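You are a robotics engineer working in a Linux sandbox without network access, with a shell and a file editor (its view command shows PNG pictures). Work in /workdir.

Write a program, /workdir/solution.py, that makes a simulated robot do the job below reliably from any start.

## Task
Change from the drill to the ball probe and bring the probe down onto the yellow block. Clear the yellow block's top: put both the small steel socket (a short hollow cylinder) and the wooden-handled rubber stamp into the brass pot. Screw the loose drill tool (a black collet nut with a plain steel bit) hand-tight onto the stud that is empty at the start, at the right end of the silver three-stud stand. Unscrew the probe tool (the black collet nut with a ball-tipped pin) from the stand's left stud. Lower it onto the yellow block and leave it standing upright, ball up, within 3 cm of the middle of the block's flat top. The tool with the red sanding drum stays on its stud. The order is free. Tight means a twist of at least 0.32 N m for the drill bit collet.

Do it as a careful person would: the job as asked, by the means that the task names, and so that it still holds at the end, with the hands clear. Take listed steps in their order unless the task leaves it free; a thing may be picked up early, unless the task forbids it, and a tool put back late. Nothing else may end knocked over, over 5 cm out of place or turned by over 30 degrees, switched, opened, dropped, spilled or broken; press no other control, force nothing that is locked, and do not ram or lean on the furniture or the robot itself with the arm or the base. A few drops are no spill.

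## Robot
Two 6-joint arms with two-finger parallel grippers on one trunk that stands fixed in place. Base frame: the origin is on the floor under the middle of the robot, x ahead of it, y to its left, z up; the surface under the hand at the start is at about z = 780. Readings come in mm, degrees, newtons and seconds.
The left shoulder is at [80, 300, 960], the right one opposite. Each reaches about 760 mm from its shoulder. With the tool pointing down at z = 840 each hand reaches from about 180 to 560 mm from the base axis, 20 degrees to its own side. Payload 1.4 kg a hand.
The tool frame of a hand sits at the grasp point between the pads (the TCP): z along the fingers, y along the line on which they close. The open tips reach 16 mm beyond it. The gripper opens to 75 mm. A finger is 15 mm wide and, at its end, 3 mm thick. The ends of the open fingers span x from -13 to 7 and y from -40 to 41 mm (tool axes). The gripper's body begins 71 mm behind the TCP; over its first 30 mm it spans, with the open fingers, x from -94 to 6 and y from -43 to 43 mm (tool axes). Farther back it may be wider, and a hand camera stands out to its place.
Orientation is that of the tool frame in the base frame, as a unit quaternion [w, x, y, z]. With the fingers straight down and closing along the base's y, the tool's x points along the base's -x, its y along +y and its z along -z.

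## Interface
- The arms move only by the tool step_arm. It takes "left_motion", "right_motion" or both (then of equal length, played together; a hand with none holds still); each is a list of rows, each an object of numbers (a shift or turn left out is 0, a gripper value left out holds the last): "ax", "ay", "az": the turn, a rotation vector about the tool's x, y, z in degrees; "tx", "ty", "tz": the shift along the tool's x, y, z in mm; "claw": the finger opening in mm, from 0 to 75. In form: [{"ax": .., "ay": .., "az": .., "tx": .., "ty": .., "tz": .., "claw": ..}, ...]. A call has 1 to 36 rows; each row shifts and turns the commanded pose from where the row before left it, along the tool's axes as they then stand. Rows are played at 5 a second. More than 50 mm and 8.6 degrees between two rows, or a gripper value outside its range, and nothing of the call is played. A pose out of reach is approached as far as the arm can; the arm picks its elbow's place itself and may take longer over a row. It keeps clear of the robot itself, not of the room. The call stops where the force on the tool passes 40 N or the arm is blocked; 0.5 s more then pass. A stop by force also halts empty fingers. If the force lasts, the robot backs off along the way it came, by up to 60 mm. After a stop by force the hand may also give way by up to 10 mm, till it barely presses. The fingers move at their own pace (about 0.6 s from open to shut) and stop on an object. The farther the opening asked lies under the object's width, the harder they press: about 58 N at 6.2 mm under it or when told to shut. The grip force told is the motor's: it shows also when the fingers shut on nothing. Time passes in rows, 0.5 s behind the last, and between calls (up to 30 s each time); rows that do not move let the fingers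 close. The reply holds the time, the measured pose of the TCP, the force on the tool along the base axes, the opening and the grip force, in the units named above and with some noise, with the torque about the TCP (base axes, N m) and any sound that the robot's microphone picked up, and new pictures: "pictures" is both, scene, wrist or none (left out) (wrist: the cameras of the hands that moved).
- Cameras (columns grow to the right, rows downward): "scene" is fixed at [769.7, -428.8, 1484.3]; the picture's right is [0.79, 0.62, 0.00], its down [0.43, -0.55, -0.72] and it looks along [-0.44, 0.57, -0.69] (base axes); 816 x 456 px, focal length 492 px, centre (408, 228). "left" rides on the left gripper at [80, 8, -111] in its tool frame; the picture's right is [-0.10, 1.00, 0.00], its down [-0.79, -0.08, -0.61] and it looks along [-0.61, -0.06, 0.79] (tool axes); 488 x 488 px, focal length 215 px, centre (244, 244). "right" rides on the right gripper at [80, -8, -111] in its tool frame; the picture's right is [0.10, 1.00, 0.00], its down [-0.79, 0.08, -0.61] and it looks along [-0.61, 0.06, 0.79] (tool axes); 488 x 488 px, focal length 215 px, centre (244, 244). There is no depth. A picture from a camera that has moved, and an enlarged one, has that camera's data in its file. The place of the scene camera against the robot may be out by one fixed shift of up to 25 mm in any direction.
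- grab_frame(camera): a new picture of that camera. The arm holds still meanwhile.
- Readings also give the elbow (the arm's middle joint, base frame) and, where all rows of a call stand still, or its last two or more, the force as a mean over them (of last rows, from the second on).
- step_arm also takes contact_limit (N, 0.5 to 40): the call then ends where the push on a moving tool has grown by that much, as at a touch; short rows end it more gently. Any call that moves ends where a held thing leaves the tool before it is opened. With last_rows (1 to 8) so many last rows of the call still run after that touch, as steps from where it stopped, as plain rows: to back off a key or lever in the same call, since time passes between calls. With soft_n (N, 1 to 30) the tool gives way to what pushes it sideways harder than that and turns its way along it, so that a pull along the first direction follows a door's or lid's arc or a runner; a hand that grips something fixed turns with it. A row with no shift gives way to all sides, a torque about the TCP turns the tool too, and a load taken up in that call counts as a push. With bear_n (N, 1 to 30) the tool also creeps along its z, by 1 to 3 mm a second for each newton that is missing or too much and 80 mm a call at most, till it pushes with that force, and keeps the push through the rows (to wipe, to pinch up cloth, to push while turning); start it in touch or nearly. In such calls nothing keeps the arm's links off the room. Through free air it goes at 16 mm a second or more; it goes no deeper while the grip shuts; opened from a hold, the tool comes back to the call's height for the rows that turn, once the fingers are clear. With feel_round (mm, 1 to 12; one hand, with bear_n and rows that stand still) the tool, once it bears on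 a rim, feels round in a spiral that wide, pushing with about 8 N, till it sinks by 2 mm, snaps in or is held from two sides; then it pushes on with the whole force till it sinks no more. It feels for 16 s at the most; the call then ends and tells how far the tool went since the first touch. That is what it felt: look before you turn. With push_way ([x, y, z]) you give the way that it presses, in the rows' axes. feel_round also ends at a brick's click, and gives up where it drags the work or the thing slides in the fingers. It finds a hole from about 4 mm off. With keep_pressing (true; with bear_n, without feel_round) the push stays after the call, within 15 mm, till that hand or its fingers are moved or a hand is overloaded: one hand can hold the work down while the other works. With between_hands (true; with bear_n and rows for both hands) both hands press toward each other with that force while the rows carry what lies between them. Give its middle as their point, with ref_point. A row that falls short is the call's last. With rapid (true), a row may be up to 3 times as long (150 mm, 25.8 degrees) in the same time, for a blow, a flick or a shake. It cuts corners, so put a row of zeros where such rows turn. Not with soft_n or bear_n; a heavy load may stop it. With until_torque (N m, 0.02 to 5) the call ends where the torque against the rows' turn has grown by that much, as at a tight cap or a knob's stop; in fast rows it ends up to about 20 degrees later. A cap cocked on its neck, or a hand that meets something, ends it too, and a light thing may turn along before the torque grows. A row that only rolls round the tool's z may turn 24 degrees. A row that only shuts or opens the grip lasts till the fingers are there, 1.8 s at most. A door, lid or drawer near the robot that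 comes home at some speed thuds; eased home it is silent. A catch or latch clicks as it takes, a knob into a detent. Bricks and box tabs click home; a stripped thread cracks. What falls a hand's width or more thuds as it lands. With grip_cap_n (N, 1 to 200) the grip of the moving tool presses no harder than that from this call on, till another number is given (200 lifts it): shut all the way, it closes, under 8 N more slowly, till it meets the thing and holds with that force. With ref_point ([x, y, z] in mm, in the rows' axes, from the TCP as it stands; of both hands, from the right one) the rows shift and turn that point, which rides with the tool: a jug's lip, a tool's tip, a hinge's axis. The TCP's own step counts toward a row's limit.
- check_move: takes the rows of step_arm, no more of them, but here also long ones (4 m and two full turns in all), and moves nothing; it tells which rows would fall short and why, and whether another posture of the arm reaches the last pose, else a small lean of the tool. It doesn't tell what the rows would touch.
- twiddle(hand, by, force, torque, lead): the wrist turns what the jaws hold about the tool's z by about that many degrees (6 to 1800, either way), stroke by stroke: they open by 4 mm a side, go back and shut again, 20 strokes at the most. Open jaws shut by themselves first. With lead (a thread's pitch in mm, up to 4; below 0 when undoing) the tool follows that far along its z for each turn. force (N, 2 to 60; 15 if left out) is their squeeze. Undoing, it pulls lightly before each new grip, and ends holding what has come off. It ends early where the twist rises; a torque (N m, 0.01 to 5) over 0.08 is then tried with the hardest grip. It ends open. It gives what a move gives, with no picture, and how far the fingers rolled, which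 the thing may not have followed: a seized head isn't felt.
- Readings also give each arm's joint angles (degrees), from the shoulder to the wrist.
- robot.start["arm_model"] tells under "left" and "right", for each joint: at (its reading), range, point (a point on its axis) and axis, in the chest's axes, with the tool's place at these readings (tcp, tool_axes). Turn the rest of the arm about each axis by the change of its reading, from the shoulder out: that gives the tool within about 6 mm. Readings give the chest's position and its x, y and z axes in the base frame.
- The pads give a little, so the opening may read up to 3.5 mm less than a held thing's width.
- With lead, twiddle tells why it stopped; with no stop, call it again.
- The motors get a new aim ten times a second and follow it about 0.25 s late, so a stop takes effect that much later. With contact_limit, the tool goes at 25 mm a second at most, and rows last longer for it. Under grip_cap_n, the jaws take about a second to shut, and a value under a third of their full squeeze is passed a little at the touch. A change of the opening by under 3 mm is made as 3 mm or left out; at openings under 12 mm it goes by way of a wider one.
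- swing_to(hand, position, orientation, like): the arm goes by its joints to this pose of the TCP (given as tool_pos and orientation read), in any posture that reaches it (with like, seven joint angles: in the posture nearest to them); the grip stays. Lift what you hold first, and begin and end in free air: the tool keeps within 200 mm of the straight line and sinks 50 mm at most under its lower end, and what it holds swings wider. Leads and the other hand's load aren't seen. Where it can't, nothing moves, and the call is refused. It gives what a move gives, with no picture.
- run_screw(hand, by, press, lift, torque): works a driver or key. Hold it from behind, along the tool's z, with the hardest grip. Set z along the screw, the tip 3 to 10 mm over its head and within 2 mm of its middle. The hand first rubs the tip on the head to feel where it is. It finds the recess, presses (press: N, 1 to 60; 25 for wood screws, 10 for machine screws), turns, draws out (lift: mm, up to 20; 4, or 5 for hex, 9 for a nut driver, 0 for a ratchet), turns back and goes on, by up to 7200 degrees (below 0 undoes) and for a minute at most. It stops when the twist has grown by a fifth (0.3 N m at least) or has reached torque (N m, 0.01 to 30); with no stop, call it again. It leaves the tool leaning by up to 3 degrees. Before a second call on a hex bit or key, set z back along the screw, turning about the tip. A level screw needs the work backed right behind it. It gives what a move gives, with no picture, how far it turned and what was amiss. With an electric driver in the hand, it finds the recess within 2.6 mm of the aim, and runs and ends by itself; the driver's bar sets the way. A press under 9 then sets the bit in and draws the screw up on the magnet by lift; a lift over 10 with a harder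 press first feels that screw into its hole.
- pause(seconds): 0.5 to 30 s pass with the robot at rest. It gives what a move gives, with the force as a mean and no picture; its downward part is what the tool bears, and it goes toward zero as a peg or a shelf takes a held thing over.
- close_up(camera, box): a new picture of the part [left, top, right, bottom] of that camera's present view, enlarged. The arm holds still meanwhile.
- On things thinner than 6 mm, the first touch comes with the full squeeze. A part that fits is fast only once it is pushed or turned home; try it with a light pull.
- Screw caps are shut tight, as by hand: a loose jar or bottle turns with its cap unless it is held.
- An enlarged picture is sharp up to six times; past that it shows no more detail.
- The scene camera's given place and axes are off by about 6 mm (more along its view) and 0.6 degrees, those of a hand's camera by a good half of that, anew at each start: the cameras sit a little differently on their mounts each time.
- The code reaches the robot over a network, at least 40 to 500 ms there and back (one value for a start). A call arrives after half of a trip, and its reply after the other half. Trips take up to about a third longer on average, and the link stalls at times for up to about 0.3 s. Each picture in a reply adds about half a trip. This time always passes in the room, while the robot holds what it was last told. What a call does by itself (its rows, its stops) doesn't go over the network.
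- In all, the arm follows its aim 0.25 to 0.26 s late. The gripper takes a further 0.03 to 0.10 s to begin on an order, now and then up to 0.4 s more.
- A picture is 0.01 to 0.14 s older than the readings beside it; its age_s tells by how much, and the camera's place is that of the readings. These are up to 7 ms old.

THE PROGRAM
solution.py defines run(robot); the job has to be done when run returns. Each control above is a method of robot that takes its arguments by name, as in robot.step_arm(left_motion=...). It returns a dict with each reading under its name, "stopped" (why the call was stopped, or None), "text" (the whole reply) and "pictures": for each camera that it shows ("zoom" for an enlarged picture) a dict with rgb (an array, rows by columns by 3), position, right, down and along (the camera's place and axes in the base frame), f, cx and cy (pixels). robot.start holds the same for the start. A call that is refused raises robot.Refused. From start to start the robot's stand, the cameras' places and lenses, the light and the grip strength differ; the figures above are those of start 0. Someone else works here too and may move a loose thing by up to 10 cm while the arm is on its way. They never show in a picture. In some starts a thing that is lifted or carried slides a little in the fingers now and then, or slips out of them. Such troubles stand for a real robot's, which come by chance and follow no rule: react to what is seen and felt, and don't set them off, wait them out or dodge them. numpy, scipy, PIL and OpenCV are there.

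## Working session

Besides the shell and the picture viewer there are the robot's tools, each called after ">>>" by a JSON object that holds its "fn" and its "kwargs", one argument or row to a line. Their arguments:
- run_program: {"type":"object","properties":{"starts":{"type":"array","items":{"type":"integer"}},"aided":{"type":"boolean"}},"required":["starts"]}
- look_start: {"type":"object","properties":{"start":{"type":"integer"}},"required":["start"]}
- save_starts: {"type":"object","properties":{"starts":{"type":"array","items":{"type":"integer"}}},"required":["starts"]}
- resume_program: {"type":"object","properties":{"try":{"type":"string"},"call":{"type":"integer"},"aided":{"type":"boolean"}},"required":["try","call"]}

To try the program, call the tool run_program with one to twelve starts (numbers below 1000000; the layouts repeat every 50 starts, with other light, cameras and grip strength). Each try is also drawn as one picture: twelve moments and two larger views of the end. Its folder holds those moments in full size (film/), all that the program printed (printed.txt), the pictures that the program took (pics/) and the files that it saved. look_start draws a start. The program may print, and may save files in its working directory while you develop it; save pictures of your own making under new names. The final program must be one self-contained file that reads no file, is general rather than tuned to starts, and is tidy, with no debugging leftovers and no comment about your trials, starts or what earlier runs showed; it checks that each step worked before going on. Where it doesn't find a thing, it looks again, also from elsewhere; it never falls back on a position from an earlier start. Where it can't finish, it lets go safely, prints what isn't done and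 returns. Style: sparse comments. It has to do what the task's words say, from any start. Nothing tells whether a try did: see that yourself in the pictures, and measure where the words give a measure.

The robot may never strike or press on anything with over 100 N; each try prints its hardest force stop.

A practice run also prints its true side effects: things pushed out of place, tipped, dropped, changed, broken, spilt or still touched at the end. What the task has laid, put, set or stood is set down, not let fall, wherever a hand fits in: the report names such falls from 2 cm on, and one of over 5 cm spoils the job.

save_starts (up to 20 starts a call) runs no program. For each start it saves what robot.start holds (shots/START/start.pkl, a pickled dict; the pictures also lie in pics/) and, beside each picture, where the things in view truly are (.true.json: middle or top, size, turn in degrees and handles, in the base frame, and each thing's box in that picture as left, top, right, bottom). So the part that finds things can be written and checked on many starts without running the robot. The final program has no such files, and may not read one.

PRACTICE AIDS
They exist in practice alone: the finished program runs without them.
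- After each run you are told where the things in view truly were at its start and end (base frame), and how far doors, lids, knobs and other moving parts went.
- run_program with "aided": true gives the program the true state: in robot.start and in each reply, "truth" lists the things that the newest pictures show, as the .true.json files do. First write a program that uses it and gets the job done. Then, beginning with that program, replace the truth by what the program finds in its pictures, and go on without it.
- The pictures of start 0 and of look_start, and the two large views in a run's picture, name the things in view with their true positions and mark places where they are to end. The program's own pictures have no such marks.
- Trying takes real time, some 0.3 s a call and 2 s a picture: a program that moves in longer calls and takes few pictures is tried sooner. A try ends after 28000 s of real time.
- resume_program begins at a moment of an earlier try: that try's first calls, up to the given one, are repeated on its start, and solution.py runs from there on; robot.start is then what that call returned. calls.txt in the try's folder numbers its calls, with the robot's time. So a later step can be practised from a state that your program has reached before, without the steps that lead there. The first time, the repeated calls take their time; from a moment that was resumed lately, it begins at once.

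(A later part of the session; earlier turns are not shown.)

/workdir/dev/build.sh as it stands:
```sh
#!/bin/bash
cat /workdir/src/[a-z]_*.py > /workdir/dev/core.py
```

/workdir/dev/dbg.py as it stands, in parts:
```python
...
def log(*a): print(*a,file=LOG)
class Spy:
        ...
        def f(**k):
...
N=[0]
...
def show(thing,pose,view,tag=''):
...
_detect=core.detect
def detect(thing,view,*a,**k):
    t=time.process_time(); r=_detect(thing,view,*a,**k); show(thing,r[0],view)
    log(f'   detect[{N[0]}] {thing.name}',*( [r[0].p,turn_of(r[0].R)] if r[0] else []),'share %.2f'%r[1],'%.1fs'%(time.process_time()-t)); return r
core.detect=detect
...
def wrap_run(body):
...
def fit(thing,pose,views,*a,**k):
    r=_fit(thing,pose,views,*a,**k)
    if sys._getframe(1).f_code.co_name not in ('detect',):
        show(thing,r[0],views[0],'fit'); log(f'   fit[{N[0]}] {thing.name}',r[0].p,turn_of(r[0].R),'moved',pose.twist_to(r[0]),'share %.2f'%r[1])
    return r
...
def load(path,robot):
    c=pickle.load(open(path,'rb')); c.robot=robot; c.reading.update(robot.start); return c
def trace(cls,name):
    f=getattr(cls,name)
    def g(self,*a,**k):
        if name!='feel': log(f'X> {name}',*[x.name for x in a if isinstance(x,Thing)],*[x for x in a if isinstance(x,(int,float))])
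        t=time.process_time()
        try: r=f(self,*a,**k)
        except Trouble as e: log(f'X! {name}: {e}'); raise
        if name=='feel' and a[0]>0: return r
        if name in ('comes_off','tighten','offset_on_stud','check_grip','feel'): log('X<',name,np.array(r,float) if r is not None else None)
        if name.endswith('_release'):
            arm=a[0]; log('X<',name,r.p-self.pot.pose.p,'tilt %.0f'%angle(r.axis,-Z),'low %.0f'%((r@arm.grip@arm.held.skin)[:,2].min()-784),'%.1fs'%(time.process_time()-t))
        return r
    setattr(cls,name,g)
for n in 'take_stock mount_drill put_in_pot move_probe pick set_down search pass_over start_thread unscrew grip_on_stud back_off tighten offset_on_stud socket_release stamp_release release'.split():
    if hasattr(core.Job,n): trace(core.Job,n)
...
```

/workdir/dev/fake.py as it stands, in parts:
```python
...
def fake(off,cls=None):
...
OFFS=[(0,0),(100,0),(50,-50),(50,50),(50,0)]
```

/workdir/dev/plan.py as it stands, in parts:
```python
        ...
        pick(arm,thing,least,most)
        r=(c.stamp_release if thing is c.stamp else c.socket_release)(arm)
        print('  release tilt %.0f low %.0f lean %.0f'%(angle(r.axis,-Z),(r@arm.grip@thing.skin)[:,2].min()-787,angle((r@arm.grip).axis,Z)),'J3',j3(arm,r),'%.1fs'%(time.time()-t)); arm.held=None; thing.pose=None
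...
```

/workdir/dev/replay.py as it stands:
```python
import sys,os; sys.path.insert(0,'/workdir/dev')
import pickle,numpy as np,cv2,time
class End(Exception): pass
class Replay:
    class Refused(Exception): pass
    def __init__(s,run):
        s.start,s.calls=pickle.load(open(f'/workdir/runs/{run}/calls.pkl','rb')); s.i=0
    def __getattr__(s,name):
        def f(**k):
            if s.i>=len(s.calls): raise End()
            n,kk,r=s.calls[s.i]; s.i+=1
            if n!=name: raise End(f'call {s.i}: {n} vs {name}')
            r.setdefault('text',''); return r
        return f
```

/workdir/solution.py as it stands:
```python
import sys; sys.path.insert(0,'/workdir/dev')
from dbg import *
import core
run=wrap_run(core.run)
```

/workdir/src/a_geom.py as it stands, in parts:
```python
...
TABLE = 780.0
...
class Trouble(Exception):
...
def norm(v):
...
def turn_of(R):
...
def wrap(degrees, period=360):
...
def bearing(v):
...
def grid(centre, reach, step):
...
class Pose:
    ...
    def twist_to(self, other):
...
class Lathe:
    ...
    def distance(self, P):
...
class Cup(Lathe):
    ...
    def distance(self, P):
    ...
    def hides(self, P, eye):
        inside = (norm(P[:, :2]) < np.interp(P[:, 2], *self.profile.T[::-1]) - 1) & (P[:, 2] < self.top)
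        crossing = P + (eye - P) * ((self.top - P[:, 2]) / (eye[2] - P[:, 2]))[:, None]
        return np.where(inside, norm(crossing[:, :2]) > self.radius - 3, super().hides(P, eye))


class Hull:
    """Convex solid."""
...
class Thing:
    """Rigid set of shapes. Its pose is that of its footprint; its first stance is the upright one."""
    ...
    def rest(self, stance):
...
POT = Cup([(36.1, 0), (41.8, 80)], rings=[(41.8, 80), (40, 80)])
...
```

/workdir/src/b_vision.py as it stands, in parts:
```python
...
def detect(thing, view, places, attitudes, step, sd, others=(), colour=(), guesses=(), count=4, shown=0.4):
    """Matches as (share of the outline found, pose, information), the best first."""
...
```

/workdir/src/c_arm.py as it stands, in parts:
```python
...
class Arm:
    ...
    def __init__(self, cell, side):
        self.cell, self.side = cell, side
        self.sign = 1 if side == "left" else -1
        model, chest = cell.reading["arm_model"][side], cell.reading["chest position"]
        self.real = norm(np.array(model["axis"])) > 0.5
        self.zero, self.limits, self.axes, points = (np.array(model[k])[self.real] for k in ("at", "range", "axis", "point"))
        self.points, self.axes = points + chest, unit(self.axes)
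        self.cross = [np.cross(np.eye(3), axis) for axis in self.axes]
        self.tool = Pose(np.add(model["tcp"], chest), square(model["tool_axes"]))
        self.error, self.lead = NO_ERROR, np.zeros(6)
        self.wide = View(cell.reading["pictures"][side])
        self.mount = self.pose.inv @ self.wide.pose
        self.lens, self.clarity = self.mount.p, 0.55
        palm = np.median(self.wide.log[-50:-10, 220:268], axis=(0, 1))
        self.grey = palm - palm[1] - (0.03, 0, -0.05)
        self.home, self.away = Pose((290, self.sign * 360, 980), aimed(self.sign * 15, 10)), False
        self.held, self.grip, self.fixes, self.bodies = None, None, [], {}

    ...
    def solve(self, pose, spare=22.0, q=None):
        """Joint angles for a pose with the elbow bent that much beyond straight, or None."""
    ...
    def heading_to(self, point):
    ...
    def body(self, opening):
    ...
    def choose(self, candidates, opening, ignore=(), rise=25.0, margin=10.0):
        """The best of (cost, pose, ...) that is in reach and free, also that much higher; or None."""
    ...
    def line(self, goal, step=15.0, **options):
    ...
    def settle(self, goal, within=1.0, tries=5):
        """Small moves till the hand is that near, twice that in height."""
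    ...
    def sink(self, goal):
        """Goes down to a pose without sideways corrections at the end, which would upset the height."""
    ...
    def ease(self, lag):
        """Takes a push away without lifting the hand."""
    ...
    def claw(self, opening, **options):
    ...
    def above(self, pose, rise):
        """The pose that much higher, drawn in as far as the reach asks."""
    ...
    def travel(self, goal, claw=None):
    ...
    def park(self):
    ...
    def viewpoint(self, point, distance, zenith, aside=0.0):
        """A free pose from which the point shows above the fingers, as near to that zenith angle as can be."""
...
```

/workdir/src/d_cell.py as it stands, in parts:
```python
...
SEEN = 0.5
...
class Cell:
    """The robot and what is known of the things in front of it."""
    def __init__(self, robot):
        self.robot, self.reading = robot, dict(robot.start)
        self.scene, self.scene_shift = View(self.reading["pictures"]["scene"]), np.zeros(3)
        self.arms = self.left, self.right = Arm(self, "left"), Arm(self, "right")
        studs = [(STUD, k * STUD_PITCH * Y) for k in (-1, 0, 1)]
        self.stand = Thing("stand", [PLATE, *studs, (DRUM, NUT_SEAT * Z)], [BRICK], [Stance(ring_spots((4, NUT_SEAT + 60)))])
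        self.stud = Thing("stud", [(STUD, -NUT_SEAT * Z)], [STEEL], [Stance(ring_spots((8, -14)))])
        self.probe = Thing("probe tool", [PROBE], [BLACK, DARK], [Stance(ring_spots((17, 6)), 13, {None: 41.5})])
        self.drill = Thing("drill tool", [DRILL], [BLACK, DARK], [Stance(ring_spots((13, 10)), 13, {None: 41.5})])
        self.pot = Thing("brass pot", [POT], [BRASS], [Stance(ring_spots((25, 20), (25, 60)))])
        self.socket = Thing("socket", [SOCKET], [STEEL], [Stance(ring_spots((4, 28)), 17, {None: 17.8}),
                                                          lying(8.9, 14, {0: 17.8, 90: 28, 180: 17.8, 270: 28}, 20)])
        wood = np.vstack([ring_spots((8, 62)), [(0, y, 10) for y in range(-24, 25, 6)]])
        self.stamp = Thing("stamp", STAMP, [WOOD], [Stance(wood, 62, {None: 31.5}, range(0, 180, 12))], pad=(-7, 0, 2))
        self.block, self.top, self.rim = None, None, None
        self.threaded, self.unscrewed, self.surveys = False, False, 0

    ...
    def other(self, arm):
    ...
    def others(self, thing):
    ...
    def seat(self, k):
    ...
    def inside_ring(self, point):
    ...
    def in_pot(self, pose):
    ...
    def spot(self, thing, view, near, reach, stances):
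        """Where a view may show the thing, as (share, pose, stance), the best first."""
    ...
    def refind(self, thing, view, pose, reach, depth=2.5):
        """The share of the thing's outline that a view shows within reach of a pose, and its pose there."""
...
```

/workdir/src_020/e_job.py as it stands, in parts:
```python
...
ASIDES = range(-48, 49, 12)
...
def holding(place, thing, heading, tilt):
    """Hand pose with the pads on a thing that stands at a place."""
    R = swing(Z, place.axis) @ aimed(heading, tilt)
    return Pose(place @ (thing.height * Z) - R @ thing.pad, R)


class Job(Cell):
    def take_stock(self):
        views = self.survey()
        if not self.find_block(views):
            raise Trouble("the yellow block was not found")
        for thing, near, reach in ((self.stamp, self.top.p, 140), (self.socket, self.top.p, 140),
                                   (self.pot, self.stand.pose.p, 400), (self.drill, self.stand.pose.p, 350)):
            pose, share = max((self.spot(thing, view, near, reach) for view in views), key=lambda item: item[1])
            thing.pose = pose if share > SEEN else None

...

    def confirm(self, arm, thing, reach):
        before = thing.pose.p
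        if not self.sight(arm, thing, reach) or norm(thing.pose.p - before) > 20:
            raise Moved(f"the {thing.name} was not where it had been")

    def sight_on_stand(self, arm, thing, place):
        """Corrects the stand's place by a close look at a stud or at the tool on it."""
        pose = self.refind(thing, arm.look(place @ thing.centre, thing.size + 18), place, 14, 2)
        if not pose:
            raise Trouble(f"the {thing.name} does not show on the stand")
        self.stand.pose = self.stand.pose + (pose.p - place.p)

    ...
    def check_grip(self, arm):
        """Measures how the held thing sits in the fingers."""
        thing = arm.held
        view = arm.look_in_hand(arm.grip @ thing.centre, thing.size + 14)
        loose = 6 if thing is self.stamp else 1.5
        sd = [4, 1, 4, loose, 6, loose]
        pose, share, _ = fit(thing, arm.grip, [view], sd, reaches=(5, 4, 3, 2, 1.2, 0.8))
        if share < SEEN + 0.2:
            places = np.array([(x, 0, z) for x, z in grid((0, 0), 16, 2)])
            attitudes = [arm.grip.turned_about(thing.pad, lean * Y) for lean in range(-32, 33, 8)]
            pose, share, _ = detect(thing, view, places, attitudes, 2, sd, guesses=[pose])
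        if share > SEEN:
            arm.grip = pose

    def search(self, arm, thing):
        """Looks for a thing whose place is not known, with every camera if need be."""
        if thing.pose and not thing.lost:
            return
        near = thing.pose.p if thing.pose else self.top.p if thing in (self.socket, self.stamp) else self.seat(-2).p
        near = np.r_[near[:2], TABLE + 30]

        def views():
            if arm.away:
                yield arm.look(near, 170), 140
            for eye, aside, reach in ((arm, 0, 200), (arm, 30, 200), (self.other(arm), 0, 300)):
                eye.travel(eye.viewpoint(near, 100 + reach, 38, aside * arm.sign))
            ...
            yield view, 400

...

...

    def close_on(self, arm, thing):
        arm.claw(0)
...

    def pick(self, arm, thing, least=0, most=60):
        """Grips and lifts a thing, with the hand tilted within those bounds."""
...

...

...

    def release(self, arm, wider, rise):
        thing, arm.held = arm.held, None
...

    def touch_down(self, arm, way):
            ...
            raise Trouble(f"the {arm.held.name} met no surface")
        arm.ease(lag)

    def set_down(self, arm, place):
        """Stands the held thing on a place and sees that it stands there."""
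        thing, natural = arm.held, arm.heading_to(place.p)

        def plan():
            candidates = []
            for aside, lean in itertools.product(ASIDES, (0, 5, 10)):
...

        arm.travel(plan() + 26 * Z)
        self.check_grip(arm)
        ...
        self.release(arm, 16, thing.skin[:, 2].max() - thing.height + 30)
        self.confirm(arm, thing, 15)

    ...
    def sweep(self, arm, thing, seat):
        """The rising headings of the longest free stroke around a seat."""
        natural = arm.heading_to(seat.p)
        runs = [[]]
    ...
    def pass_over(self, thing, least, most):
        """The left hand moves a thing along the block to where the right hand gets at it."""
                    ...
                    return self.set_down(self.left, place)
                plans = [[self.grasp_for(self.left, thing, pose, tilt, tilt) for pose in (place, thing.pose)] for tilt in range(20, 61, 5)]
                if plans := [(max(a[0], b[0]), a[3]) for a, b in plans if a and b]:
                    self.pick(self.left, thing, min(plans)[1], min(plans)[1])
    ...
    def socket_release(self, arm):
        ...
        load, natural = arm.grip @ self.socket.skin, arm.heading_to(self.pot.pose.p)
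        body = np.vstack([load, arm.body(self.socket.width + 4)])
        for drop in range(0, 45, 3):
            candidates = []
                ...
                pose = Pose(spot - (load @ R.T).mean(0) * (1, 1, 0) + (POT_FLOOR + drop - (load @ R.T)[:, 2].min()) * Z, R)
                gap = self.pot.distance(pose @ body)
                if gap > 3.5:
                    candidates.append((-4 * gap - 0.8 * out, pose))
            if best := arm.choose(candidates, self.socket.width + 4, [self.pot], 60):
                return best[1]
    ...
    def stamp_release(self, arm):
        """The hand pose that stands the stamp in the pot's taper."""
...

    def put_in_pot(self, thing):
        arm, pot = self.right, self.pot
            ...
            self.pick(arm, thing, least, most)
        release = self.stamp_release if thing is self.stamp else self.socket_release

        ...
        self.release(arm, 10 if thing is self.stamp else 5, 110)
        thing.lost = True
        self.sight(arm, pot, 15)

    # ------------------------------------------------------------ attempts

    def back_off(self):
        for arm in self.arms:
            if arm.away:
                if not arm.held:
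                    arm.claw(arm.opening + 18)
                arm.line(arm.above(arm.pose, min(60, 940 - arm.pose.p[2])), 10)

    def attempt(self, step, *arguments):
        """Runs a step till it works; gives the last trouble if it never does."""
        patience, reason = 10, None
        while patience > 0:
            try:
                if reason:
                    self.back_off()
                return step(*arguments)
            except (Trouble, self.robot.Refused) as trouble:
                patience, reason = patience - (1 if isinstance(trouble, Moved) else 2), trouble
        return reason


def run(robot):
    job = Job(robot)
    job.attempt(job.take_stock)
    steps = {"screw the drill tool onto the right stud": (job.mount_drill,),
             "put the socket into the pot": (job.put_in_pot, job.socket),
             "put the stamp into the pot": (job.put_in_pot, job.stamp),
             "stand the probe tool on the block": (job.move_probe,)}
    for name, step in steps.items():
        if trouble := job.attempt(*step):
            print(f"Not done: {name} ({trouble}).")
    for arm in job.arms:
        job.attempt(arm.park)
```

```bash
cd /workdir; python3 - <<'E'
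def sub(path,a,b,n=1):
    s=open(path).read(); assert s.count(a)>=1,(path,a); assert n!=1 or s.count(a)==1,(path,a,s.count(a)); open(path,'w').write(s.replace(a,b))
def between(path,a,b,new):
    s=open(path).read(); i=s.index(a); j=s.index(b,i) if b else len(s); open(path,'w').write(s[:i]+new+s[j:])
A,B,C,D,J='src/a_geom.py','src/b_vision.py','src/c_arm.py','src/d_cell.py','src/e_job.py'
sub(A,"& (P[:, 2] < self.top)","& (P[:, 2] < self.top - 1)")
sub(C,"self.held, self.grip, self.fixes, self.bodies = None, None, [], {}","self.held, self.grip, self.source, self.fixes, self.bodies = None, None, None, [], {}")
sub(J,"place @ (thing.height * Z)","place @ (thing.stance.height * Z)")
between(J,"            pose, share = max((self.spot(","    def confirm(",'''            matches = [match for view in views for match in self.spot(thing, view, near, reach, thing.stances[:1])]
            thing.pose = max([(SEEN, None), *matches], key=lambda match: match[0])[1]

    def sight(self, arm, thing, reach):
        """Looks at a thing from where the hand is and updates its pose."""
        share, pose = self.refind(thing, arm.look(thing.pose @ thing.centre, thing.size + reach), thing.pose, reach)
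        thing.lost = share <= SEEN
        thing.pose = thing.pose if thing.lost else pose
        return not thing.lost

''')
sub(J,'''        pose = self.refind(thing, arm.look(place @ thing.centre, thing.size + 18), place, 14, 2)
        if not pose:''','''        share, pose = self.refind(thing, arm.look(place @ thing.centre, thing.size + 18), place, 14, 2)
        if share <= SEEN:''')
sub(J,"[view]","view",3)
sub(J,"pose, share, _ = detect(thing, view, places, attitudes, 2, sd, guesses=[pose])","share, pose, _ = detect(thing, view, places, attitudes, 2, sd, guesses=[pose])[0]")
sub(J,"for x, z in grid((0, 0), 16, 2)])","for x, z in grid((0, 4), 18, 2)])")
between(J,"    def search(self","    def close_on(",'''    def cameras(self, arm, point, distance, zenith):
        """Ways to take a picture of a place, each from somewhere else."""
        for eye, aside in (arm, 0), (arm, 30), (self.other(arm), 0):
            with suppress(Trouble):
                eye.travel(eye.viewpoint(point, distance, zenith, aside * arm.sign))
                yield eye.look
        for eye in self.arms:
            eye.park()
        yield self.look

    def find(self, thing, look, near, reach):
        """Searches a picture for the thing and tests the best matches on enlarged ones."""
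        tested = []
        for _, pose, stance in self.spot(thing, look(near, reach + thing.size), near, reach, thing.stances):
            if len(tested) < 4 and not any(norm(pose.p - at) < 10 and stance is other for *_, other, at in tested):
                thing.rest(stance)
                view = look(pose @ thing.centre, thing.size + 15)
                tested.append((*self.refind(thing, view, pose, 10, 5 if self.in_pot(pose) else 2.5), stance, pose.p))
        share, pose, stance, _ = max(tested, key=lambda match: match[0], default=(0, None, thing.stance, None))
        thing.rest(stance)
        if share > SEEN + 0.1:
            thing.pose, thing.lost = pose, False
        return share > SEEN + 0.1

    def search(self, arm, thing):
        """Looks for a thing whose place is not known, with every camera if need be."""
        if thing.pose and not thing.lost:
            return
        near = thing.pose.p if thing.pose else self.top.p if thing in (self.socket, self.stamp) else self.seat(-2).p
        near = np.r_[near[:2], TABLE + 30]
        if thing is not self.pot and self.pot.pose and norm((near - self.pot.pose.p)[:2]) < POT.radius + 10:
            inside = self.pot.pose.p + 30 * Z
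            if any(self.find(thing, look, inside, 32) for look in self.cameras(arm, inside, 230, 4)):
                return
        elif arm.away and self.find(thing, arm.look, near, 120):
            return
        for look, reach in zip(self.cameras(arm, near, 300, 30), (160, 200, 250, 400)):
            if self.find(thing, look, near, reach):
                return
        raise Trouble(f"the {thing.name} was not found")

    # ------------------------------------------------------------ picking and placing

    def grasp_for(self, arm, thing, place, least=0, most=65):
        """Cost, hand pose, heading, tilt and width of the steepest free grasp, or None."""
        natural, candidates = arm.heading_to(place.p), []
        for way, width in thing.stance.widths.items():
            asides = ASIDES if way is None else [wrap(bearing(place.R[:, 0]) + way - natural)]
            candidates += [(tilt + 0.15 * abs(aside), holding(place, thing, natural + aside, tilt), natural + aside, tilt, width)
                           for tilt in range(least, most + 1, 5) for aside in asides if abs(aside) < 100]
        return arm.choose(candidates, max(thing.stance.widths.values()) + 18, [thing])

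''')
between(J,"    def pick(self","    def release(",'''    def pick(self, arm, thing, least=0, most=65):
        """Grips and lifts a thing, with the hand tilted within those bounds."""
        if not (plan := self.grasp_for(arm, thing, thing.pose, least, most)):
            raise Trouble(f"the {thing.name} is out of reach")
        first, (heading, tilt, thing.width) = thing.pose, plan[2:]

        def grasp():
            return holding(thing.pose, thing, heading + first.twist_to(thing.pose)[5] * (not thing.standing), tilt)

        arm.travel(arm.above(grasp(), thing.headroom), thing.width + 22)
        self.confirm(arm, thing, 30)
        arm.line(grasp() + 18 * Z, 10)
        arm.settle(grasp() + 15 * Z, 2, 3)
        self.confirm(arm, thing, 10)
        arm.sink(grasp())
        self.close_on(arm, thing)
        arm.held, arm.grip, arm.source = thing, arm.pose.inv @ thing.pose, thing.pose
        arm.line(arm.pose + 22 * Z, 6)
        self.check_grip(arm)

''')
sub(J,"        arm.ease(lag)\n\n    def set_down","        arm.ease(min(lag, 12))\n\n    def set_down")
sub(J,'''        thing, natural = arm.held, arm.heading_to(place.p)
''','''        thing, natural = arm.held, arm.heading_to(place.p)
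        if any(other.distance(place @ thing.skin) < 2 for other in self.others(thing)):
            raise Trouble(f"something is in the way of the {thing.name}")
''')
between(J,"        arm.travel(plan() + 26 * Z)","        self.confirm(arm, thing, 15)",'''        arm.travel(arm.above(plan(), 32))
        self.check_grip(arm)
        goal = plan()
        arm.line(goal + 21 * Z, 6)
        arm.settle(goal + 19 * Z, 3, 3)
        self.touch_down(arm, 38)
        self.release(arm, 16, thing.headroom)
''')
sub(J,"for tilt in range(20, 61, 5)]\n                if plans","for tilt in range(20, 66, 5)]\n                if plans")
sub(J,"arm.body(self.socket.width + 4)])","arm.body(arm.opening + 6)])")
sub(J,"arm.choose(candidates, self.socket.width + 4, [self.pot], 60)","arm.choose(candidates, arm.opening + 6, [self.pot], 60)")
sub(J,"for drop in range(0, 45, 3):","for drop in range(0, 46, 3):")
between(J,"    def put_in_pot(","        release = self.stamp_release",'''    def fetch(self, thing):
        """Gets a thing into the right hand, at a tilt with which that hand reaches into the pot."""
        arm, over = self.right, self.pot.pose + 100 * Z
        least = next((tilt for tilt in range(20, 60, 5)
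                      if arm.solve(holding(over, thing, arm.heading_to(over.p), tilt), 19) is not None), 60)
        least, most = (least, 60) if thing is self.stamp else ((least - 10) * thing.standing, 55)
        if self.left.held is thing or not self.grasp_for(arm, thing, thing.pose, least, most):
            self.pass_over(thing, least, most)
        self.pick(arm, thing, least, most)

    def put_in_pot(self, thing):
        arm, pot = self.right, self.pot
        self.search(arm, pot)
        if thing not in (arm.held, self.left.held):
            self.search(arm, thing)
            if self.in_pot(thing.pose):
                return
        if arm.held is not thing:
            self.fetch(thing)
''')
between(J,"        thing.lost = True\n        self.sight(arm, pot, 15)",None,'''        thing.lost = True
        self.sight(arm, pot, 15)
        self.search(arm, pot)
        self.search(arm, thing)
        if not self.in_pot(thing.pose):
            raise Trouble(f"the {thing.name} is not in the pot")

    # ------------------------------------------------------------ attempts

    def back_off(self):
        for arm in self.arms:
            if arm.away:
                if not arm.held:
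                    arm.claw(arm.opening + 18)
                arm.line(arm.above(arm.pose, min(60, TABLE + 160 - arm.pose.p[2])), 10)

    def let_go(self):
        """Sets down what a hand still holds: where it came from, else on the block."""
        for arm in self.arms:
            for place in [arm.source] * bool(arm.source) + [self.top @ Pose((*xy, 0)) for xy in grid((0, 0), 50, 25)]:
                if arm.held:
                    with suppress(Trouble):
                        self.set_down(arm, place)

    def attempt(self, step, *arguments):
        """Runs a step till it works; gives the last trouble if it never does."""
        patience, reason = 10, None
        while patience > 0:
            try:
                step(*arguments)
                return None
            except Exception as trouble:
                patience, reason = patience - (1 if isinstance(trouble, Moved) else 2), trouble
            with suppress(Trouble, self.robot.Refused):
                self.back_off()
        return reason


def run(robot):
    job = Job(robot)
    steps = {"screw the drill tool onto the right stud": (job.mount_drill,),
             "put the socket into the pot": (job.put_in_pot, job.socket),
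             "put the stamp into the pot": (job.put_in_pot, job.stamp),
             "stand the probe tool on the block": (job.move_probe,)}
    unready = job.attempt(job.take_stock)
    for name, step in steps.items():
        if trouble := unready or job.attempt(*step):
            print(f"Not done: {name} ({trouble}).")
            if not unready:
                job.attempt(job.let_go)
    for arm in job.arms:
        job.attempt(arm.park)
''')
E
python3 - <<'E'
s=open('/workdir/dev/dbg.py').read()
s=s.replace('''r=_detect(thing,view,*a,**k); show(thing,r[0],view)
    log(f'   detect[{N[0]}] {thing.name}',*( [r[0].p,turn_of(r[0].R)] if r[0] else []),'share %.2f'%r[1],'%.1fs'%(time.process_time()-t)); return r''','''R=_detect(thing,view,*a,**k); r=R[0]; show(thing,r[1],view)
    log(f'   detect[{N[0]}] {thing.name}{"" if thing.standing else " lying"}',*( [r[1].p,turn_of(r[1].R)] if r[1] else []),'share %.2f'%r[0],'%.1fs'%(time.process_time()-t)); return R''')
s=s.replace("show(thing,r[0],views[0],'fit')","show(thing,r[0],views,'fit')")
s=s.replace("        except Trouble as e: log(f'X! {name}: {e}'); raise\n","        except Trouble as e: log(f'X! {name}: {e}'); raise\n        except Exception: log('X! BUG',traceback.format_exc()); raise\n")
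s=s.replace("        t=time.process_time()\n        try: r=f(self","        if name in('put_in_pot','move_probe','mount_drill','pick','set_down','release','search'): dump(self,f'state_{getattr(self.robot,\"n\",0):03d}.pkl')\n        t=time.process_time()\n        try: r=f(self")
s=s.replace("def trace(cls,name):",'''TH='stand probe drill pot socket stamp'.split()
def dump(c,path):
    pk=lambda p: p and (p.p,p.R)
    idx=lambda t: [s is t.stance for s in t.stances].index(True) if hasattr(t,'stances') else 0
    pickle.dump(dict(things={k:(pk(t.pose),t.lost,idx(t),getattr(t,'width',0)) for k in TH for t in [getattr(c,k)]},top=pk(c.top),rim=c.rim,block=c.block.parts[0][0].corners,flags=(c.threaded,c.unscrewed),shift=getattr(c,'scene_shift',np.zeros(3)),
      arms=[(a.error,a.lead,pk(a.mount),a.away,next((k for k in TH if getattr(c,k) is a.held),None),pk(a.grip)) for a in c.arms]),open(path,'wb'))
def restore(run,name,robot):
    class R: pass
    r=R(); r.start=pickle.load(open(f'/workdir/runs/{run}/calls.pkl','rb'))[0]; c=core.Job(r); c.robot=robot; c.reading.update(robot.start)
    d=pickle.load(open(name if '/' in name else f'/workdir/runs/{run}/{name}.pkl','rb')); P=lambda p:p and Pose(*p)
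    for k,(p,lost,i,w) in d['things'].items(): t=getattr(c,k); t.pose,t.lost=P(p),lost; t.rest(t.stances[i]); t.width=w
    c.top,c.rim,(c.threaded,c.unscrewed),c.scene_shift=P(d['top']),d['rim'],d['flags'],d['shift']; c.block=Thing('yellow block',[Hull(d['block'])],pose=Pose())
    for a,(e,l,m,aw,h,g) in zip(c.arms,d['arms']): a.error,a.lead,a.mount,a.away,a.held,a.grip=e,l,P(m),aw,h and getattr(c,h),P(g)
    return c
def trace(cls,name):''')
s=s.replace("offset_on_stud socket_release stamp_release release'","offset_on_stud socket_release stamp_release release let_go stand_up'")
open('/workdir/dev/dbg.py','w').write(s)
E
cd dev; ./build.sh; python3 - <<'E'
s=open('plan.py').read()
i=s.index("        natural = arm.heading_to"); j=s.index("        r=(c.stamp_release")
s=s[:i]+"        c.fetch(thing); c.reading['right_grip_width']=thing.width-1.5\n"+s[j:]
open('plan.py','w').write(s)
E
python3 plan.py
```

```text
(0, 0)
  drill tilt 20 J3 87 sweep 120
  pick socket left tilt 25 J3 55 (25, 25)
  set [520.   38.2 830. ] inside 15
  pick socket right tilt 25 J3 50 (20, 55)
  release tilt 35 low 16 lean 10 J3 62 2.8s
  pick stamp right tilt 45 J3 54 (30, 60)
  release tilt 45 low 13 lean 0 J3 86 0.5s
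  probe tilt 25 J3 49 sweep 120
(100, 0)
  drill tilt 25 J3 55 sweep 120
  pick socket left tilt 45 J3 49 (45, 45)
  set [520.   38.2 830. ] inside 15
  pick socket right tilt 45 J3 49 (40, 55)
  release tilt 53 low 37 lean 8 J3 47 5.2s
  pick stamp left tilt 50 J3 44 (50, 50)
  set [532.   38.2 830. ] inside 25
  pick stamp right tilt 55 J3 61 (55, 60)
  release tilt 55 low 13 lean 0 J3 61 1.3s
  probe tilt 50 J3 59 sweep 120
(50, -50)
  drill tilt 20 J3 75 sweep 120
  pick socket left tilt 35 J3 42 (35, 35)
  set [520.   38.2 830. ] inside 15
  pick socket right tilt 30 J3 52 (25, 55)
  release tilt 38 low 19 lean 8 J3 49 2.7s
  pick stamp right tilt 50 J3 56 (40, 60)
  release tilt 50 low 13 lean 0 J3 80 0.4s
  probe tilt 40 J3 50 sweep 120
(50, 50)
  drill tilt 20 J3 57 sweep 120
  pick socket left tilt 30 J3 47 (30, 30)
  set [520.   38.2 830. ] inside 15
  pick socket right tilt 45 J3 59 (35, 55)
  release tilt 47 low 31 lean 2 J3 53 3.9s
  pick stamp right tilt 60 J3 43 (45, 60)
  release tilt 60 low 13 lean 0 J3 82 0.5s
  probe tilt 35 J3 58 sweep 120
(50, 0)
  drill tilt 20 J3 68 sweep 120
  pick socket left tilt 35 J3 54 (35, 35)
  set [520.   38.2 830. ] inside 15
  pick socket right tilt 35 J3 50 (30, 55)
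  release tilt 41 low 25 lean 6 J3 48 3.0s
  pick stamp right tilt 55 J3 52 (40, 60)
  release tilt 55 low 13 lean 0 J3 82 0.5s
  probe tilt 40 J3 62 sweep 120
```

```bash
cd /workdir/dev; cat > cover.py <<'E'
from fake import *
for off in OFFS[1:4]:
  for pad in (-4,0,5),(-7,0,2):
    c=fake(off,Job); c.socket.pose=None; a=c.right; c.stamp.pad=np.array(pad,float); out=[]
    for tilt in 50,55,60:
        a.grip=holding(Pose(),c.stamp,0,tilt).inv; a.held=c.stamp
        try: r=c.stamp_release(a); out.append((tilt,round(c.pot.distance(r@a.body(30)),1),round(c.pot.distance(r@a.body(41)),1)))
        except Trouble: out.append((tilt,None))
    print(off,pad,out)
for off in OFFS[1],OFFS[3]:
  c=fake(off,Job); print(off)
  for x in range(75,-76,-25):
    row=''
    for y in range(110,-111,-22):
        place=c.top@Pose((x,y,0)); 
        if c.inside_ring(place.p)<0 or c.stamp.distance(place@c.socket.skin)<3: row+='  .  '; continue
        c.socket.pose=place; s=''
        for a in c.arms:
            g=c.grasp_for(a,c.socket,place); s+=f'{g[3]:2d}' if g else '--'
        row+=s+' '
    print(f'{x:4d}',row,flush=True)
E
timeout 550 python3 cover.py
```

```text
(100, 0) (-4, 0, 5) [(50, np.float64(6.4), np.float64(4.3)), (55, np.float64(7.8), np.float64(5.7)), (60, np.float64(6.0), np.float64(3.9))]
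(100, 0) (-7, 0, 2) [(50, np.float64(3.1), np.float64(1.6)), (55, np.float64(4.8), np.float64(2.5)), (60, np.float64(2.6), np.float64(1.0))]
(50, -50) (-4, 0, 5) [(50, np.float64(9.7), np.float64(7.2)), (55, np.float64(7.8), np.float64(5.7)), (60, np.float64(6.0), np.float64(3.9))]
(50, -50) (-7, 0, 2) [(50, np.float64(6.7), np.float64(4.2)), (55, np.float64(4.8), np.float64(2.5)), (60, np.float64(2.6), np.float64(1.0))]
(50, 50) (-4, 0, 5) [(50, np.float64(9.7), np.float64(7.2)), (55, np.float64(7.8), np.float64(5.7)), (60, np.float64(6.0), np.float64(3.9))]
(50, 50) (-7, 0, 2) [(50, np.float64(6.7), np.float64(4.2)), (55, np.float64(4.8), np.float64(2.5)), (60, np.float64(2.6), np.float64(1.0))]
(100, 0)
  75   .    .  ---- ---- ---- ---- ---- ---- ----   .    .  
  50 55-- 55-- ---- ---- ---- ---- ---- ---- ---- ---- ---- 
  25 50-- 50-- 50-- 50-- 50--   .    .    .    .  --60 --60 
   0 45-- 45-- 45-- 45-- 50--   .    .    .    .  --55 5555 
 -25 40-- 40-- 40-- 40-- 45--   .    .    .    .  5055 --50 
 -50 30-- 35-- 35-- 35-- 40-- 4060 4555 5055 5050 4545 5045 
 -75   .    .  30-- 30-- 30-- 3050 3050 4545 4545   .    .  
(50, 50)
  75   .    .  45-- 45-- ---- ---- ---- ---- ----   .    .  
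  50 40-- 40-- 45-- 45-- 45-- ---- ---- ---- ---- --60 6060 
  25 35-- 35-- 35-- 40-- 40--   .    .    .    .  5560 5055 
   0 30-- 30-- 30-- 35-- 35--   .    .    .    .  4555 4050 
 -25 25-- 25-- 25-- 25-- 25--   .    .    .    .  4050 4045 
 -50 20-- 20-- 20-- 20-- 25-- 2560 2555 3050 3045 3545 3540 
 -75   .    .  15-- 1555 2055 2050 2045 2045 2540   .    .  
```

```bash
cd /workdir; sed -i 's/pad=(-7, 0, 2))/pad=(-4, 0, 5))/' src/d_cell.py; cd dev; ./build.sh; cat > cover.py <<'E'
from fake import *
for off,st in (OFFS[1],0),(OFFS[3],0),(OFFS[2],1),(OFFS[2],0):
  c=fake(off,Job); print(off,st); c.stamp.lost=not st
  for x in range(75,-1,-25):
    row=''
    for y in range(110,-111,-22):
        place=c.top@Pose((x,y,0)); 
        if c.inside_ring(place.p)<0 or st and c.stamp.distance(place@c.socket.skin)<3: row+='  .  '; continue
        c.socket.pose=place; s=''
        for a in c.arms:
            g=c.grasp_for(a,c.socket,place); s+=f'{g[3]:2d}' if g else '--'
        row+=s+' '
    print(f'{x:4d}',row,flush=True)
E
timeout 550 python3 cover.py
```

```text
(100, 0) 0
  75   .    .  ---- ---- ---- ---- ---- ---- ----   .    .  
  50 55-- 55-- ---- ---- ---- ---- ---- ---- ---- ---- ---- 
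  25 50-- 50-- 50-- 50-- 50-- 55-- 55-- 55-- 6065 --60 --60 
   0 45-- 45-- 45-- 45-- 50-- 50-- 50-- 5060 5060 --55 5555 
(50, 50) 0
  75   .    .  45-- 45-- 45-- ---- ---- ---- ----   .    .  
  50 40-- 40-- 45-- 45-- 45-- 45-- 45-- 45-- 45-- 5060 6060 
  25 35-- 35-- 35-- 40-- 40-- 40-- 40-- 4560 4560 4560 5055 
   0 30-- 30-- 30-- 35-- 35-- 35-- 3560 3560 4055 4055 4050 
(50, -50) 1
  75   .    .  60-- ---- ---- ---- ---- ---- ----   .    .  
  50 45-- 45-- 45-- 45-- ---- ---- ---- ---- --55 --50 --50 
  25 40-- 40-- 45-- 45-- 45--   .    .    .    .  --45 --45 
   0 35-- 35-- 35-- 4055 40--   .    .    .    .  5540 5540 
(50, -50) 0
  75   .    .  60-- ---- ---- ---- ---- ---- ----   .    .  
  50 45-- 45-- 45-- 45-- ---- ---- ---- ---- --50 --50 --50 
  25 40-- 40-- 45-- 45-- 45-- 45-- 5050 5550 5050 5545 --45 
   0 35-- 35-- 35-- 4055 4050 4050 4550 4545 5045 5540 5540 
```

```bash
cd /workdir; python3 - <<'E'
def between(path,a,b,new):
    s=open(path).read(); i=s.index(a); j=s.index(b,i) if b else len(s); open(path,'w').write(s[:i]+new+s[j:])
def sub(path,a,b,n=1):
    s=open(path).read(); assert s.count(a)>=1,(path,a); assert n!=1 or s.count(a)==1,(path,a,s.count(a)); open(path,'w').write(s.replace(a,b))
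J='src/e_job.py'
between(J,"def run(robot):",None,'''def run(robot):
    job = Job(robot)
    drill = "screw the drill tool onto the right stud", job.mount_drill
    socket = "put the socket into the pot", job.put_in_pot, job.socket
    stamp = "put the stamp into the pot", job.put_in_pot, job.stamp
    probe = "stand the probe tool on the block", job.move_probe
    unready, troubles = job.attempt(job.take_stock), {}
    # The socket gets a second turn, since the stamp may have been in its way.
    for name, *step in drill, socket, stamp, socket, probe:
        if troubles.get(name, True):
            troubles[name] = unready or job.attempt(*step)
            job.attempt(job.let_go)
    for arm in job.arms:
        job.attempt(arm.park)
    for name, trouble in troubles.items():
        if trouble:
            print(f"Not done: {name} ({trouble}).")
''')
between(J,"        for arm in self.arms:\n            for place in [arm.source]","    def attempt(",'''        for arm in filter(lambda arm: arm.held, self.arms):
            for place in [arm.source] * bool(arm.source) + [self.top @ Pose((*xy, 0)) for xy in grid((0, 0), 50, 25)]:
                with suppress(Trouble):
                    if arm.held:
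                        self.set_down(arm, place)

''')
sub(J,"                gap = self.pot.distance(pose @ body)\n","                gap = min(thing.distance(pose @ body) for thing in (self.pot, self.stamp) if thing.pose)\n")
sub(J,"for drop in range(0, 46, 3):","for drop in range(0, 70, 3):")
E
cd dev; ./build.sh; cat > state.py <<'E'
"Replays an old run with the core that made it and dumps the state after a call."
import sys,os,importlib; os.chdir('/tmp'); sys.path.insert(0,'/workdir/dev')
old=importlib.import_module(sys.argv[1])
import dbg
from replay import *
run=sys.argv[2]; rp=Replay(run); jobs=[]; want=[int(n) for n in sys.argv[3:]]
init=old.Job.__init__
def grab(s,r): init(s,r); jobs.append(s)
old.Job.__init__=grab
call=old.Cell.call
def c(s,*a,**k):
    if rp.i in want: dbg.dump(s,f'/workdir/runs/{run}/state_{rp.i:03d}.pkl'); print(run,rp.i,s.reading['time_s'])
    if rp.i>=max(want): os._exit(0)
    return call(s,*a,**k)
old.Cell.call=c
old.run(rp)
E
grep -n -B1 -E "X> (release|pick stamp)" ../runs/020_start16/log.txt | cut -c1-60; sed -n '175,176p' ../runs/020_start15/calls.txt | cut -c1-100; (python3 -u state.py core_020 020_start15 175 & python3 -u state.py core_020 020_start12 204; wait)
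```

```text
218-#167 t=297.8 step_arm l n=1   p=[619.3, 24.0, 863.7] F=[
219:X> release 16 35.0
--
266-#200 t=349.9 step_arm r n=1   p=[713.0, -112.0, 862.8] F
267:X> release 5 110
--
275-X> pass_over stamp 50 60
276:X> pick stamp 55 55
--
323-#244 t=404.5 step_arm l n=1   p=[629.7, 21.1, 896.4] F=[
324:X> release 16 46.7
--
333-   detect[45] stamp [629.6  18.8 830.9] [ -0.6  -4.9 149
334:X> pick stamp 50 60
--
377-#282 t=454.8 step_arm r n=1   p=[701.9, -112.9, 885.8] F
378:X> release 10 110
--
545-#439 t=712.1 step_arm l n=2   p=[674.9, 106.9, 861.1] F=
546:X> release 16 91.5
175 315.0 s step_arm
176 316.4 s step_arm
020_start12 204 371.1
020_start15 175 315.0
```

```bash
cd /workdir/dev; python3 -u state.py core_020 020_start16 200; cat > sol_res.py <<'E'
import sys; sys.path.insert(0,'/workdir/dev')
from dbg import *
import core, scen
def body(robot):
    run,state,code=scen.pick(robot.start['time_s'])
    job=restore(run,state,robot); exec(code,dict(globals(),job=job))
run=wrap_run(body)
E
cat > scen.py <<'E'
BOTH="print(job.attempt(job.put_in_pot,job.socket)); print(job.attempt(job.put_in_pot,job.stamp))"
S={315.0:('020_start15','state_175',"a=job.right; job.socket.pose=a.pose@a.grip; job.socket.lost=True; a.held=None; job.back_off();"+BOTH),
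   371.1:('020_start12','state_204',"job.socket.lost=True;"+BOTH),
   349.9:('020_start16','state_200',"job.release(job.right,5,110); job.socket.lost=True; job.sight(job.right,job.pot,15);"+BOTH)}
def pick(t): return S[min(S,key=lambda k:abs(k-t))]
E
cp sol_res.py ../solution.py
```

```text
020_start16 200 349.9
```

>>> {"fn": "resume_program", "kwargs": {
  "try": "020_start15",
  "call": 175
}}

```text
start 15: the program ran to its end; ended at 448 s after 71 calls; force stops 0; side effects: none; picture: runs/021_start15/film.png
truly, at the start (base frame, mm): socket middle [580.0, 144.0, 852.0], turned -90.0 degrees; brass oil pot middle [600.0, -120.0, 820.0], turned -90.0 degrees; rubber stamp middle [580.0, 78.0, 872.0], turned -90.0 degrees; right collet stud middle [400.0, -5.0, 809.0], turned -90.0 degrees; left collet stud middle [400.0, 165.0, 809.0], turned -90.0 degrees; ball probe collet middle [400.0, 165.0, 853.0], turned -90.0 degrees; yellow block top top [580.0, 110.0, 835.0], turned 0.0 degrees; sanding block middle [380.0, 480.0, 795.0], turned -80.0 degrees; sanding drum collet middle [400.0, 80.0, 853.0], turned -90.0 degrees; drill bit collet middle [490.0, -110.0, 817.0], turned -90.0 degrees; small yellow block middle [578.0, 110.0, 813.0], turned 0.0 degrees; sponge middle [380.0, 630.0, 796.0]; index card middle [510.0, 640.0, 781.0], turned -95.0 degrees; molded cover middle [680.0, 570.0, 797.0], turned -86.0 degrees; scrap tin middle [800.0, 350.0, 818.0], turned -90.0 degrees
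truly, at the end (base frame, mm): brass oil pot middle [604.0, -122.0, 820.0], turned -88.0 degrees; rubber stamp middle [604.0, -122.0, 843.0], turned -107.0 degrees; right collet stud middle [400.0, -5.0, 809.0], turned -90.0 degrees; left collet stud middle [400.0, 165.0, 809.0], turned -90.0 degrees; ball probe collet middle [400.0, 165.0, 853.0], turned -90.0 degrees; yellow block top top [580.0, 110.0, 835.0], turned 0.0 degrees; sanding block middle [380.0, 480.0, 795.0], turned -80.0 degrees; drill bit collet middle [400.0, -5.0, 853.0], turned -15.0 degrees; small yellow block middle [578.0, 110.0, 813.0], turned 0.0 degrees; sanding drum collet middle [400.0, 80.0, 853.0], turned -90.0 degrees; sponge middle [380.0, 630.0, 796.0]; hand brush middle [859.0, 100.0, 819.0], turned 0.0 degrees; index card middle [510.0, 640.0, 781.0], turned -95.0 degrees; black hand screw middle [945.0, -338.0, 806.0], turned -90.0 degrees
the socket cannot be passed to the right hand
None
```

>>> {"fn": "resume_program", "kwargs": {
  "try": "020_start12",
  "call": 204
}}

```text
start 12: the program ran to its end; ended at 483 s after 59 calls; force stops 0; side effects: none; picture: runs/022_start12/film.png
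truly, at the start (base frame, mm): socket middle [630.0, 94.0, 852.0], turned -90.0 degrees; brass oil pot middle [650.0, -170.0, 820.0], turned -90.0 degrees; rubber stamp middle [630.0, 28.0, 872.0], turned -90.0 degrees; right collet stud middle [450.0, -55.0, 809.0], turned -90.0 degrees; left collet stud middle [450.0, 115.0, 809.0], turned -90.0 degrees; ball probe collet middle [450.0, 115.0, 853.0], turned -90.0 degrees; yellow block top top [630.0, 60.0, 835.0], turned 0.0 degrees; sanding block middle [430.0, 430.0, 795.0], turned -80.0 degrees; drill bit collet middle [540.0, -160.0, 817.0], turned -90.0 degrees; sanding drum collet middle [450.0, 30.0, 853.0], turned -90.0 degrees; sponge middle [430.0, 580.0, 796.0]; small yellow block middle [628.0, 60.0, 813.0], turned 0.0 degrees; index card middle [560.0, 590.0, 781.0], turned -95.0 degrees
truly, at the end (base frame, mm): socket middle [573.0, -48.0, 836.0], turned -163.0 degrees; brass oil pot middle [657.0, -170.0, 820.0], turned -87.0 degrees; rubber stamp middle [655.0, -170.0, 843.0], turned -106.0 degrees; right collet stud middle [450.0, -55.0, 809.0], turned -90.0 degrees; left collet stud middle [450.0, 115.0, 809.0], turned -90.0 degrees; ball probe collet middle [450.0, 115.0, 853.0], turned -90.0 degrees; yellow block top top [630.0, 60.0, 835.0], turned 0.0 degrees; sanding block middle [430.0, 430.0, 795.0], turned -80.0 degrees; drill bit collet middle [450.0, -55.0, 853.0], turned -12.0 degrees; sanding drum collet middle [450.0, 30.0, 853.0], turned -90.0 degrees; small yellow block middle [628.0, 60.0, 813.0], turned 0.0 degrees; sponge middle [430.0, 580.0, 796.0]; index card middle [560.0, 590.0, 781.0], turned -95.0 degrees; hand brush middle [909.0, 50.0, 819.0], turned 0.0 degrees
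the socket cannot be passed to the right hand
None
```

>>> {"fn": "resume_program", "kwargs": {
  "try": "020_start16",
  "call": 200
}}

```text
start 16: the program ran to its end; ended at 350 s after 0 calls; force stops 0; side effects: socket is still touched; picture: runs/023_start16/film.png
truly, at the start (base frame, mm): socket middle [680.0, 144.0, 852.0], turned -90.0 degrees; brass oil pot middle [700.0, -120.0, 820.0], turned -90.0 degrees; rubber stamp middle [680.0, 78.0, 872.0], turned -90.0 degrees; right collet stud middle [500.0, -5.0, 809.0], turned -90.0 degrees; ball probe collet middle [500.0, 165.0, 853.0], turned -90.0 degrees; yellow block top top [680.0, 110.0, 835.0], turned 0.0 degrees; sanding block middle [480.0, 480.0, 795.0], turned -80.0 degrees; sanding drum collet middle [500.0, 80.0, 853.0], turned -90.0 degrees; drill bit collet middle [590.0, -110.0, 817.0], turned -90.0 degrees; small yellow block middle [678.0, 110.0, 813.0], turned 0.0 degrees; index card middle [610.0, 640.0, 781.0], turned -95.0 degrees
truly, at the end (base frame, mm): socket middle [721.0, -115.0, 832.0], turned -125.0 degrees; brass oil pot middle [700.0, -120.0, 820.0], turned -90.0 degrees; rubber stamp middle [680.0, 78.0, 872.0], turned -90.0 degrees; right collet stud middle [500.0, -5.0, 809.0], turned -90.0 degrees; left collet stud middle [500.0, 165.0, 809.0], turned -90.0 degrees; ball probe collet middle [500.0, 165.0, 853.0], turned -90.0 degrees; yellow block top top [680.0, 110.0, 835.0], turned 0.0 degrees; drill bit collet middle [500.0, -5.0, 853.0], turned -12.0 degrees; small yellow block middle [678.0, 110.0, 813.0], turned 0.0 degrees; sanding block middle [480.0, 480.0, 795.0], turned -80.0 degrees; sanding drum collet middle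 [500.0, 80.0, 853.0], turned -90.0 degrees; hand brush middle [959.0, 100.0, 819.0], turned 0.0 degrees; black hand screw middle [1045.0, -338.0, 806.0], turned -90.0 degrees
                        ~~~~^^^^^^^^^^^^^^^^^^^^^^^^^^^^^^
  File "<string>", line 1, in <module>
  File "/workdir/dev/dbg.py", line 83, in g
    try: r=f(self,*a,**k)
           ~^^^^^^^^^^^^^
  File "/workdir/dev/core.py", line 1168, in release
    thing.pose = arm.pose @ arm.grip
    ^^^^^^^^^^
AttributeError: 'NoneType' object has no attribute 'pose' and no __dict__ for setting new attributes
```

```bash
cd /workdir/runs; f(){ sed -E 's/M=\[[^]]*\]//; s/F=\[[^]]*\]//; s/step_arm //' | grep -v close_up | cut -c1-130; }; head -34 021_start15/log.txt | f; echo ...; tail -22 021_start15/log.txt | f; echo ====; head -22 022_start12/log.txt | f
```

```text
X> back_off
#1 t=316.6 r n=2 [18.0]  p=[613.1, -112.1, 923.2]   w=18.0 g=0.1
#2 t=317.9 r n=3   p=[605.4, -115.2, 948.5]   w=18.0 g=0.1
X> put_in_pot socket
X> search brass pot
X> search socket
#3 t=319.4 r n=2   p=[595.5, -108.6, 949.5]   w=18.0 g=0.1
   detect[1] socket share 0.00 0.0s
   detect[2] socket share 0.00 0.0s
   detect[3] socket lying share 0.00 0.3s
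   detect[4] socket lying share 0.00 0.2s
#5 t=322.3 r n=6   p=[593.5, -103.4, 948.1]   w=18.0 g=0.1
   detect[5] socket share 0.00 0.0s
   detect[6] socket share 0.00 0.0s
   detect[7] socket lying share 0.00 0.2s
   detect[8] socket lying share 0.00 0.2s
#7 t=327.0 r n=14   p=[294.3, -365.3, 982.5]   w=18.0 g=0.0
#8 t=331.2 l n=17   p=[517.8, -68.6, 999.0]   w=31.9 g=0.1
#10 t=332.8 pause r n=0  {'seconds': 0.5} p=[293.3, -365.4, 982.3]   w=18.0 g=0.0
#12 t=334.4 pause r n=0  {'seconds': 0.5} p=[293.3, -365.4, 982.2]   w=18.0 g=0.1
#14 t=336.0 pause r n=0  {'seconds': 0.5} p=[293.2, -365.4, 982.2]   w=18.0 g=0.0
   detect[9] socket share 0.00 0.0s
   detect[10] socket share 0.00 0.0s
   detect[11] socket lying share 0.00 0.0s
   detect[12] socket lying share 0.00 0.0s
#15 t=340.5 l n=18   p=[301.0, 359.1, 980.2]   w=31.9 g=0.0
   detect[13] socket share 0.00 0.3s
   detect[14] socket share 0.00 0.2s
...
#59 t=434.0 r n=1   p=[595.8, -119.2, 874.1]   w=29.6 g=49.3
#60 t=435.0 r n=1   p=[596.1, -118.8, 872.7]   w=29.6 g=49.6
#61 t=436.0 r n=1   p=[597.0, -118.0, 871.8]   w=29.6 g=49.8
#62 t=436.9 r n=1   p=[598.6, -118.6, 871.6]   w=29.6 g=49.3
#63 t=437.9 r n=1   p=[599.7, -118.1, 871.0]   w=29.6 g=50.3
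X< feel [20.3 11.7]
#64 t=438.8 r n=1   p=[599.5, -117.5, 871.8]   w=29.6 g=49.7
X> release 10 110
#65 t=440.2 r n=2 [39.6]  p=[597.9, -118.9, 870.2]   w=39.7 g=0.0
#66 t=442.8 r n=9   p=[596.4, -120.0, 955.9]   w=39.7 g=0.0
   detect[43] brass pot [ 598.7 -118.2  778.9] [-0.5  0.1 -0. ] share 1.00 0.4s
X> search brass pot
X> search stamp
#68 t=445.0 r n=3   p=[598.7, -111.4, 950.3]   w=39.7 g=0.1
   detect[44] stamp [ 614.4 -110.7  780.3] [ -1.4   0.1 163.6] share 0.41 0.8s
   detect[45] stamp [ 599.3 -115.5  799.9] [ -0.7  -0.2 161.7] share 0.92 0.8s
   detect[46] stamp [ 599.  -115.6  800. ] [ -0.7  -0.2 162.1] share 0.99 0.5s
   detect[47] stamp [ 599.2 -115.6  799.8] [ -0.9  -0.3 161.9] share 0.99 0.4s
====
X> put_in_pot socket
X> search brass pot
X> search socket
   detect[1] socket share 0.00 0.2s
   detect[2] socket [624.7  46.3 831.6] [ 4.4  0.8 -0. ] share 0.34 0.3s
   detect[3] socket lying share 0.00 0.5s
   detect[4] socket lying [632.6 -21.1 826.6] [ 4.4 -0.8 43.3] share 0.39 0.5s
   detect[5] socket lying [641.6 -14.9 831.9] [ 4.3 -1.6 69.4] share 0.29 0.2s
   detect[6] socket lying [565.2 -54.2 817.8] [  3.2   2.9 -63.3] share 0.73 0.3s
X> pass_over socket 0 55
X! pass_over: the socket cannot be passed to the right hand
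X! put_in_pot: the socket cannot be passed to the right hand
X> back_off
#4 t=382.4 l n=2 [67.7]  p=[563.6, -11.9, 938.6]   w=67.7 g=0.1
#5 t=383.4 l n=1   p=[563.5, -11.9, 938.7]   w=67.7 g=0.1
#6 t=385.0 r n=2 [75.0]  p=[285.9, -362.2, 982.6]   w=74.9 g=0.0
#7 t=386.1 r n=1   p=[285.9, -362.2, 982.6]   w=74.9 g=0.1
X> put_in_pot socket
X> search brass pot
```

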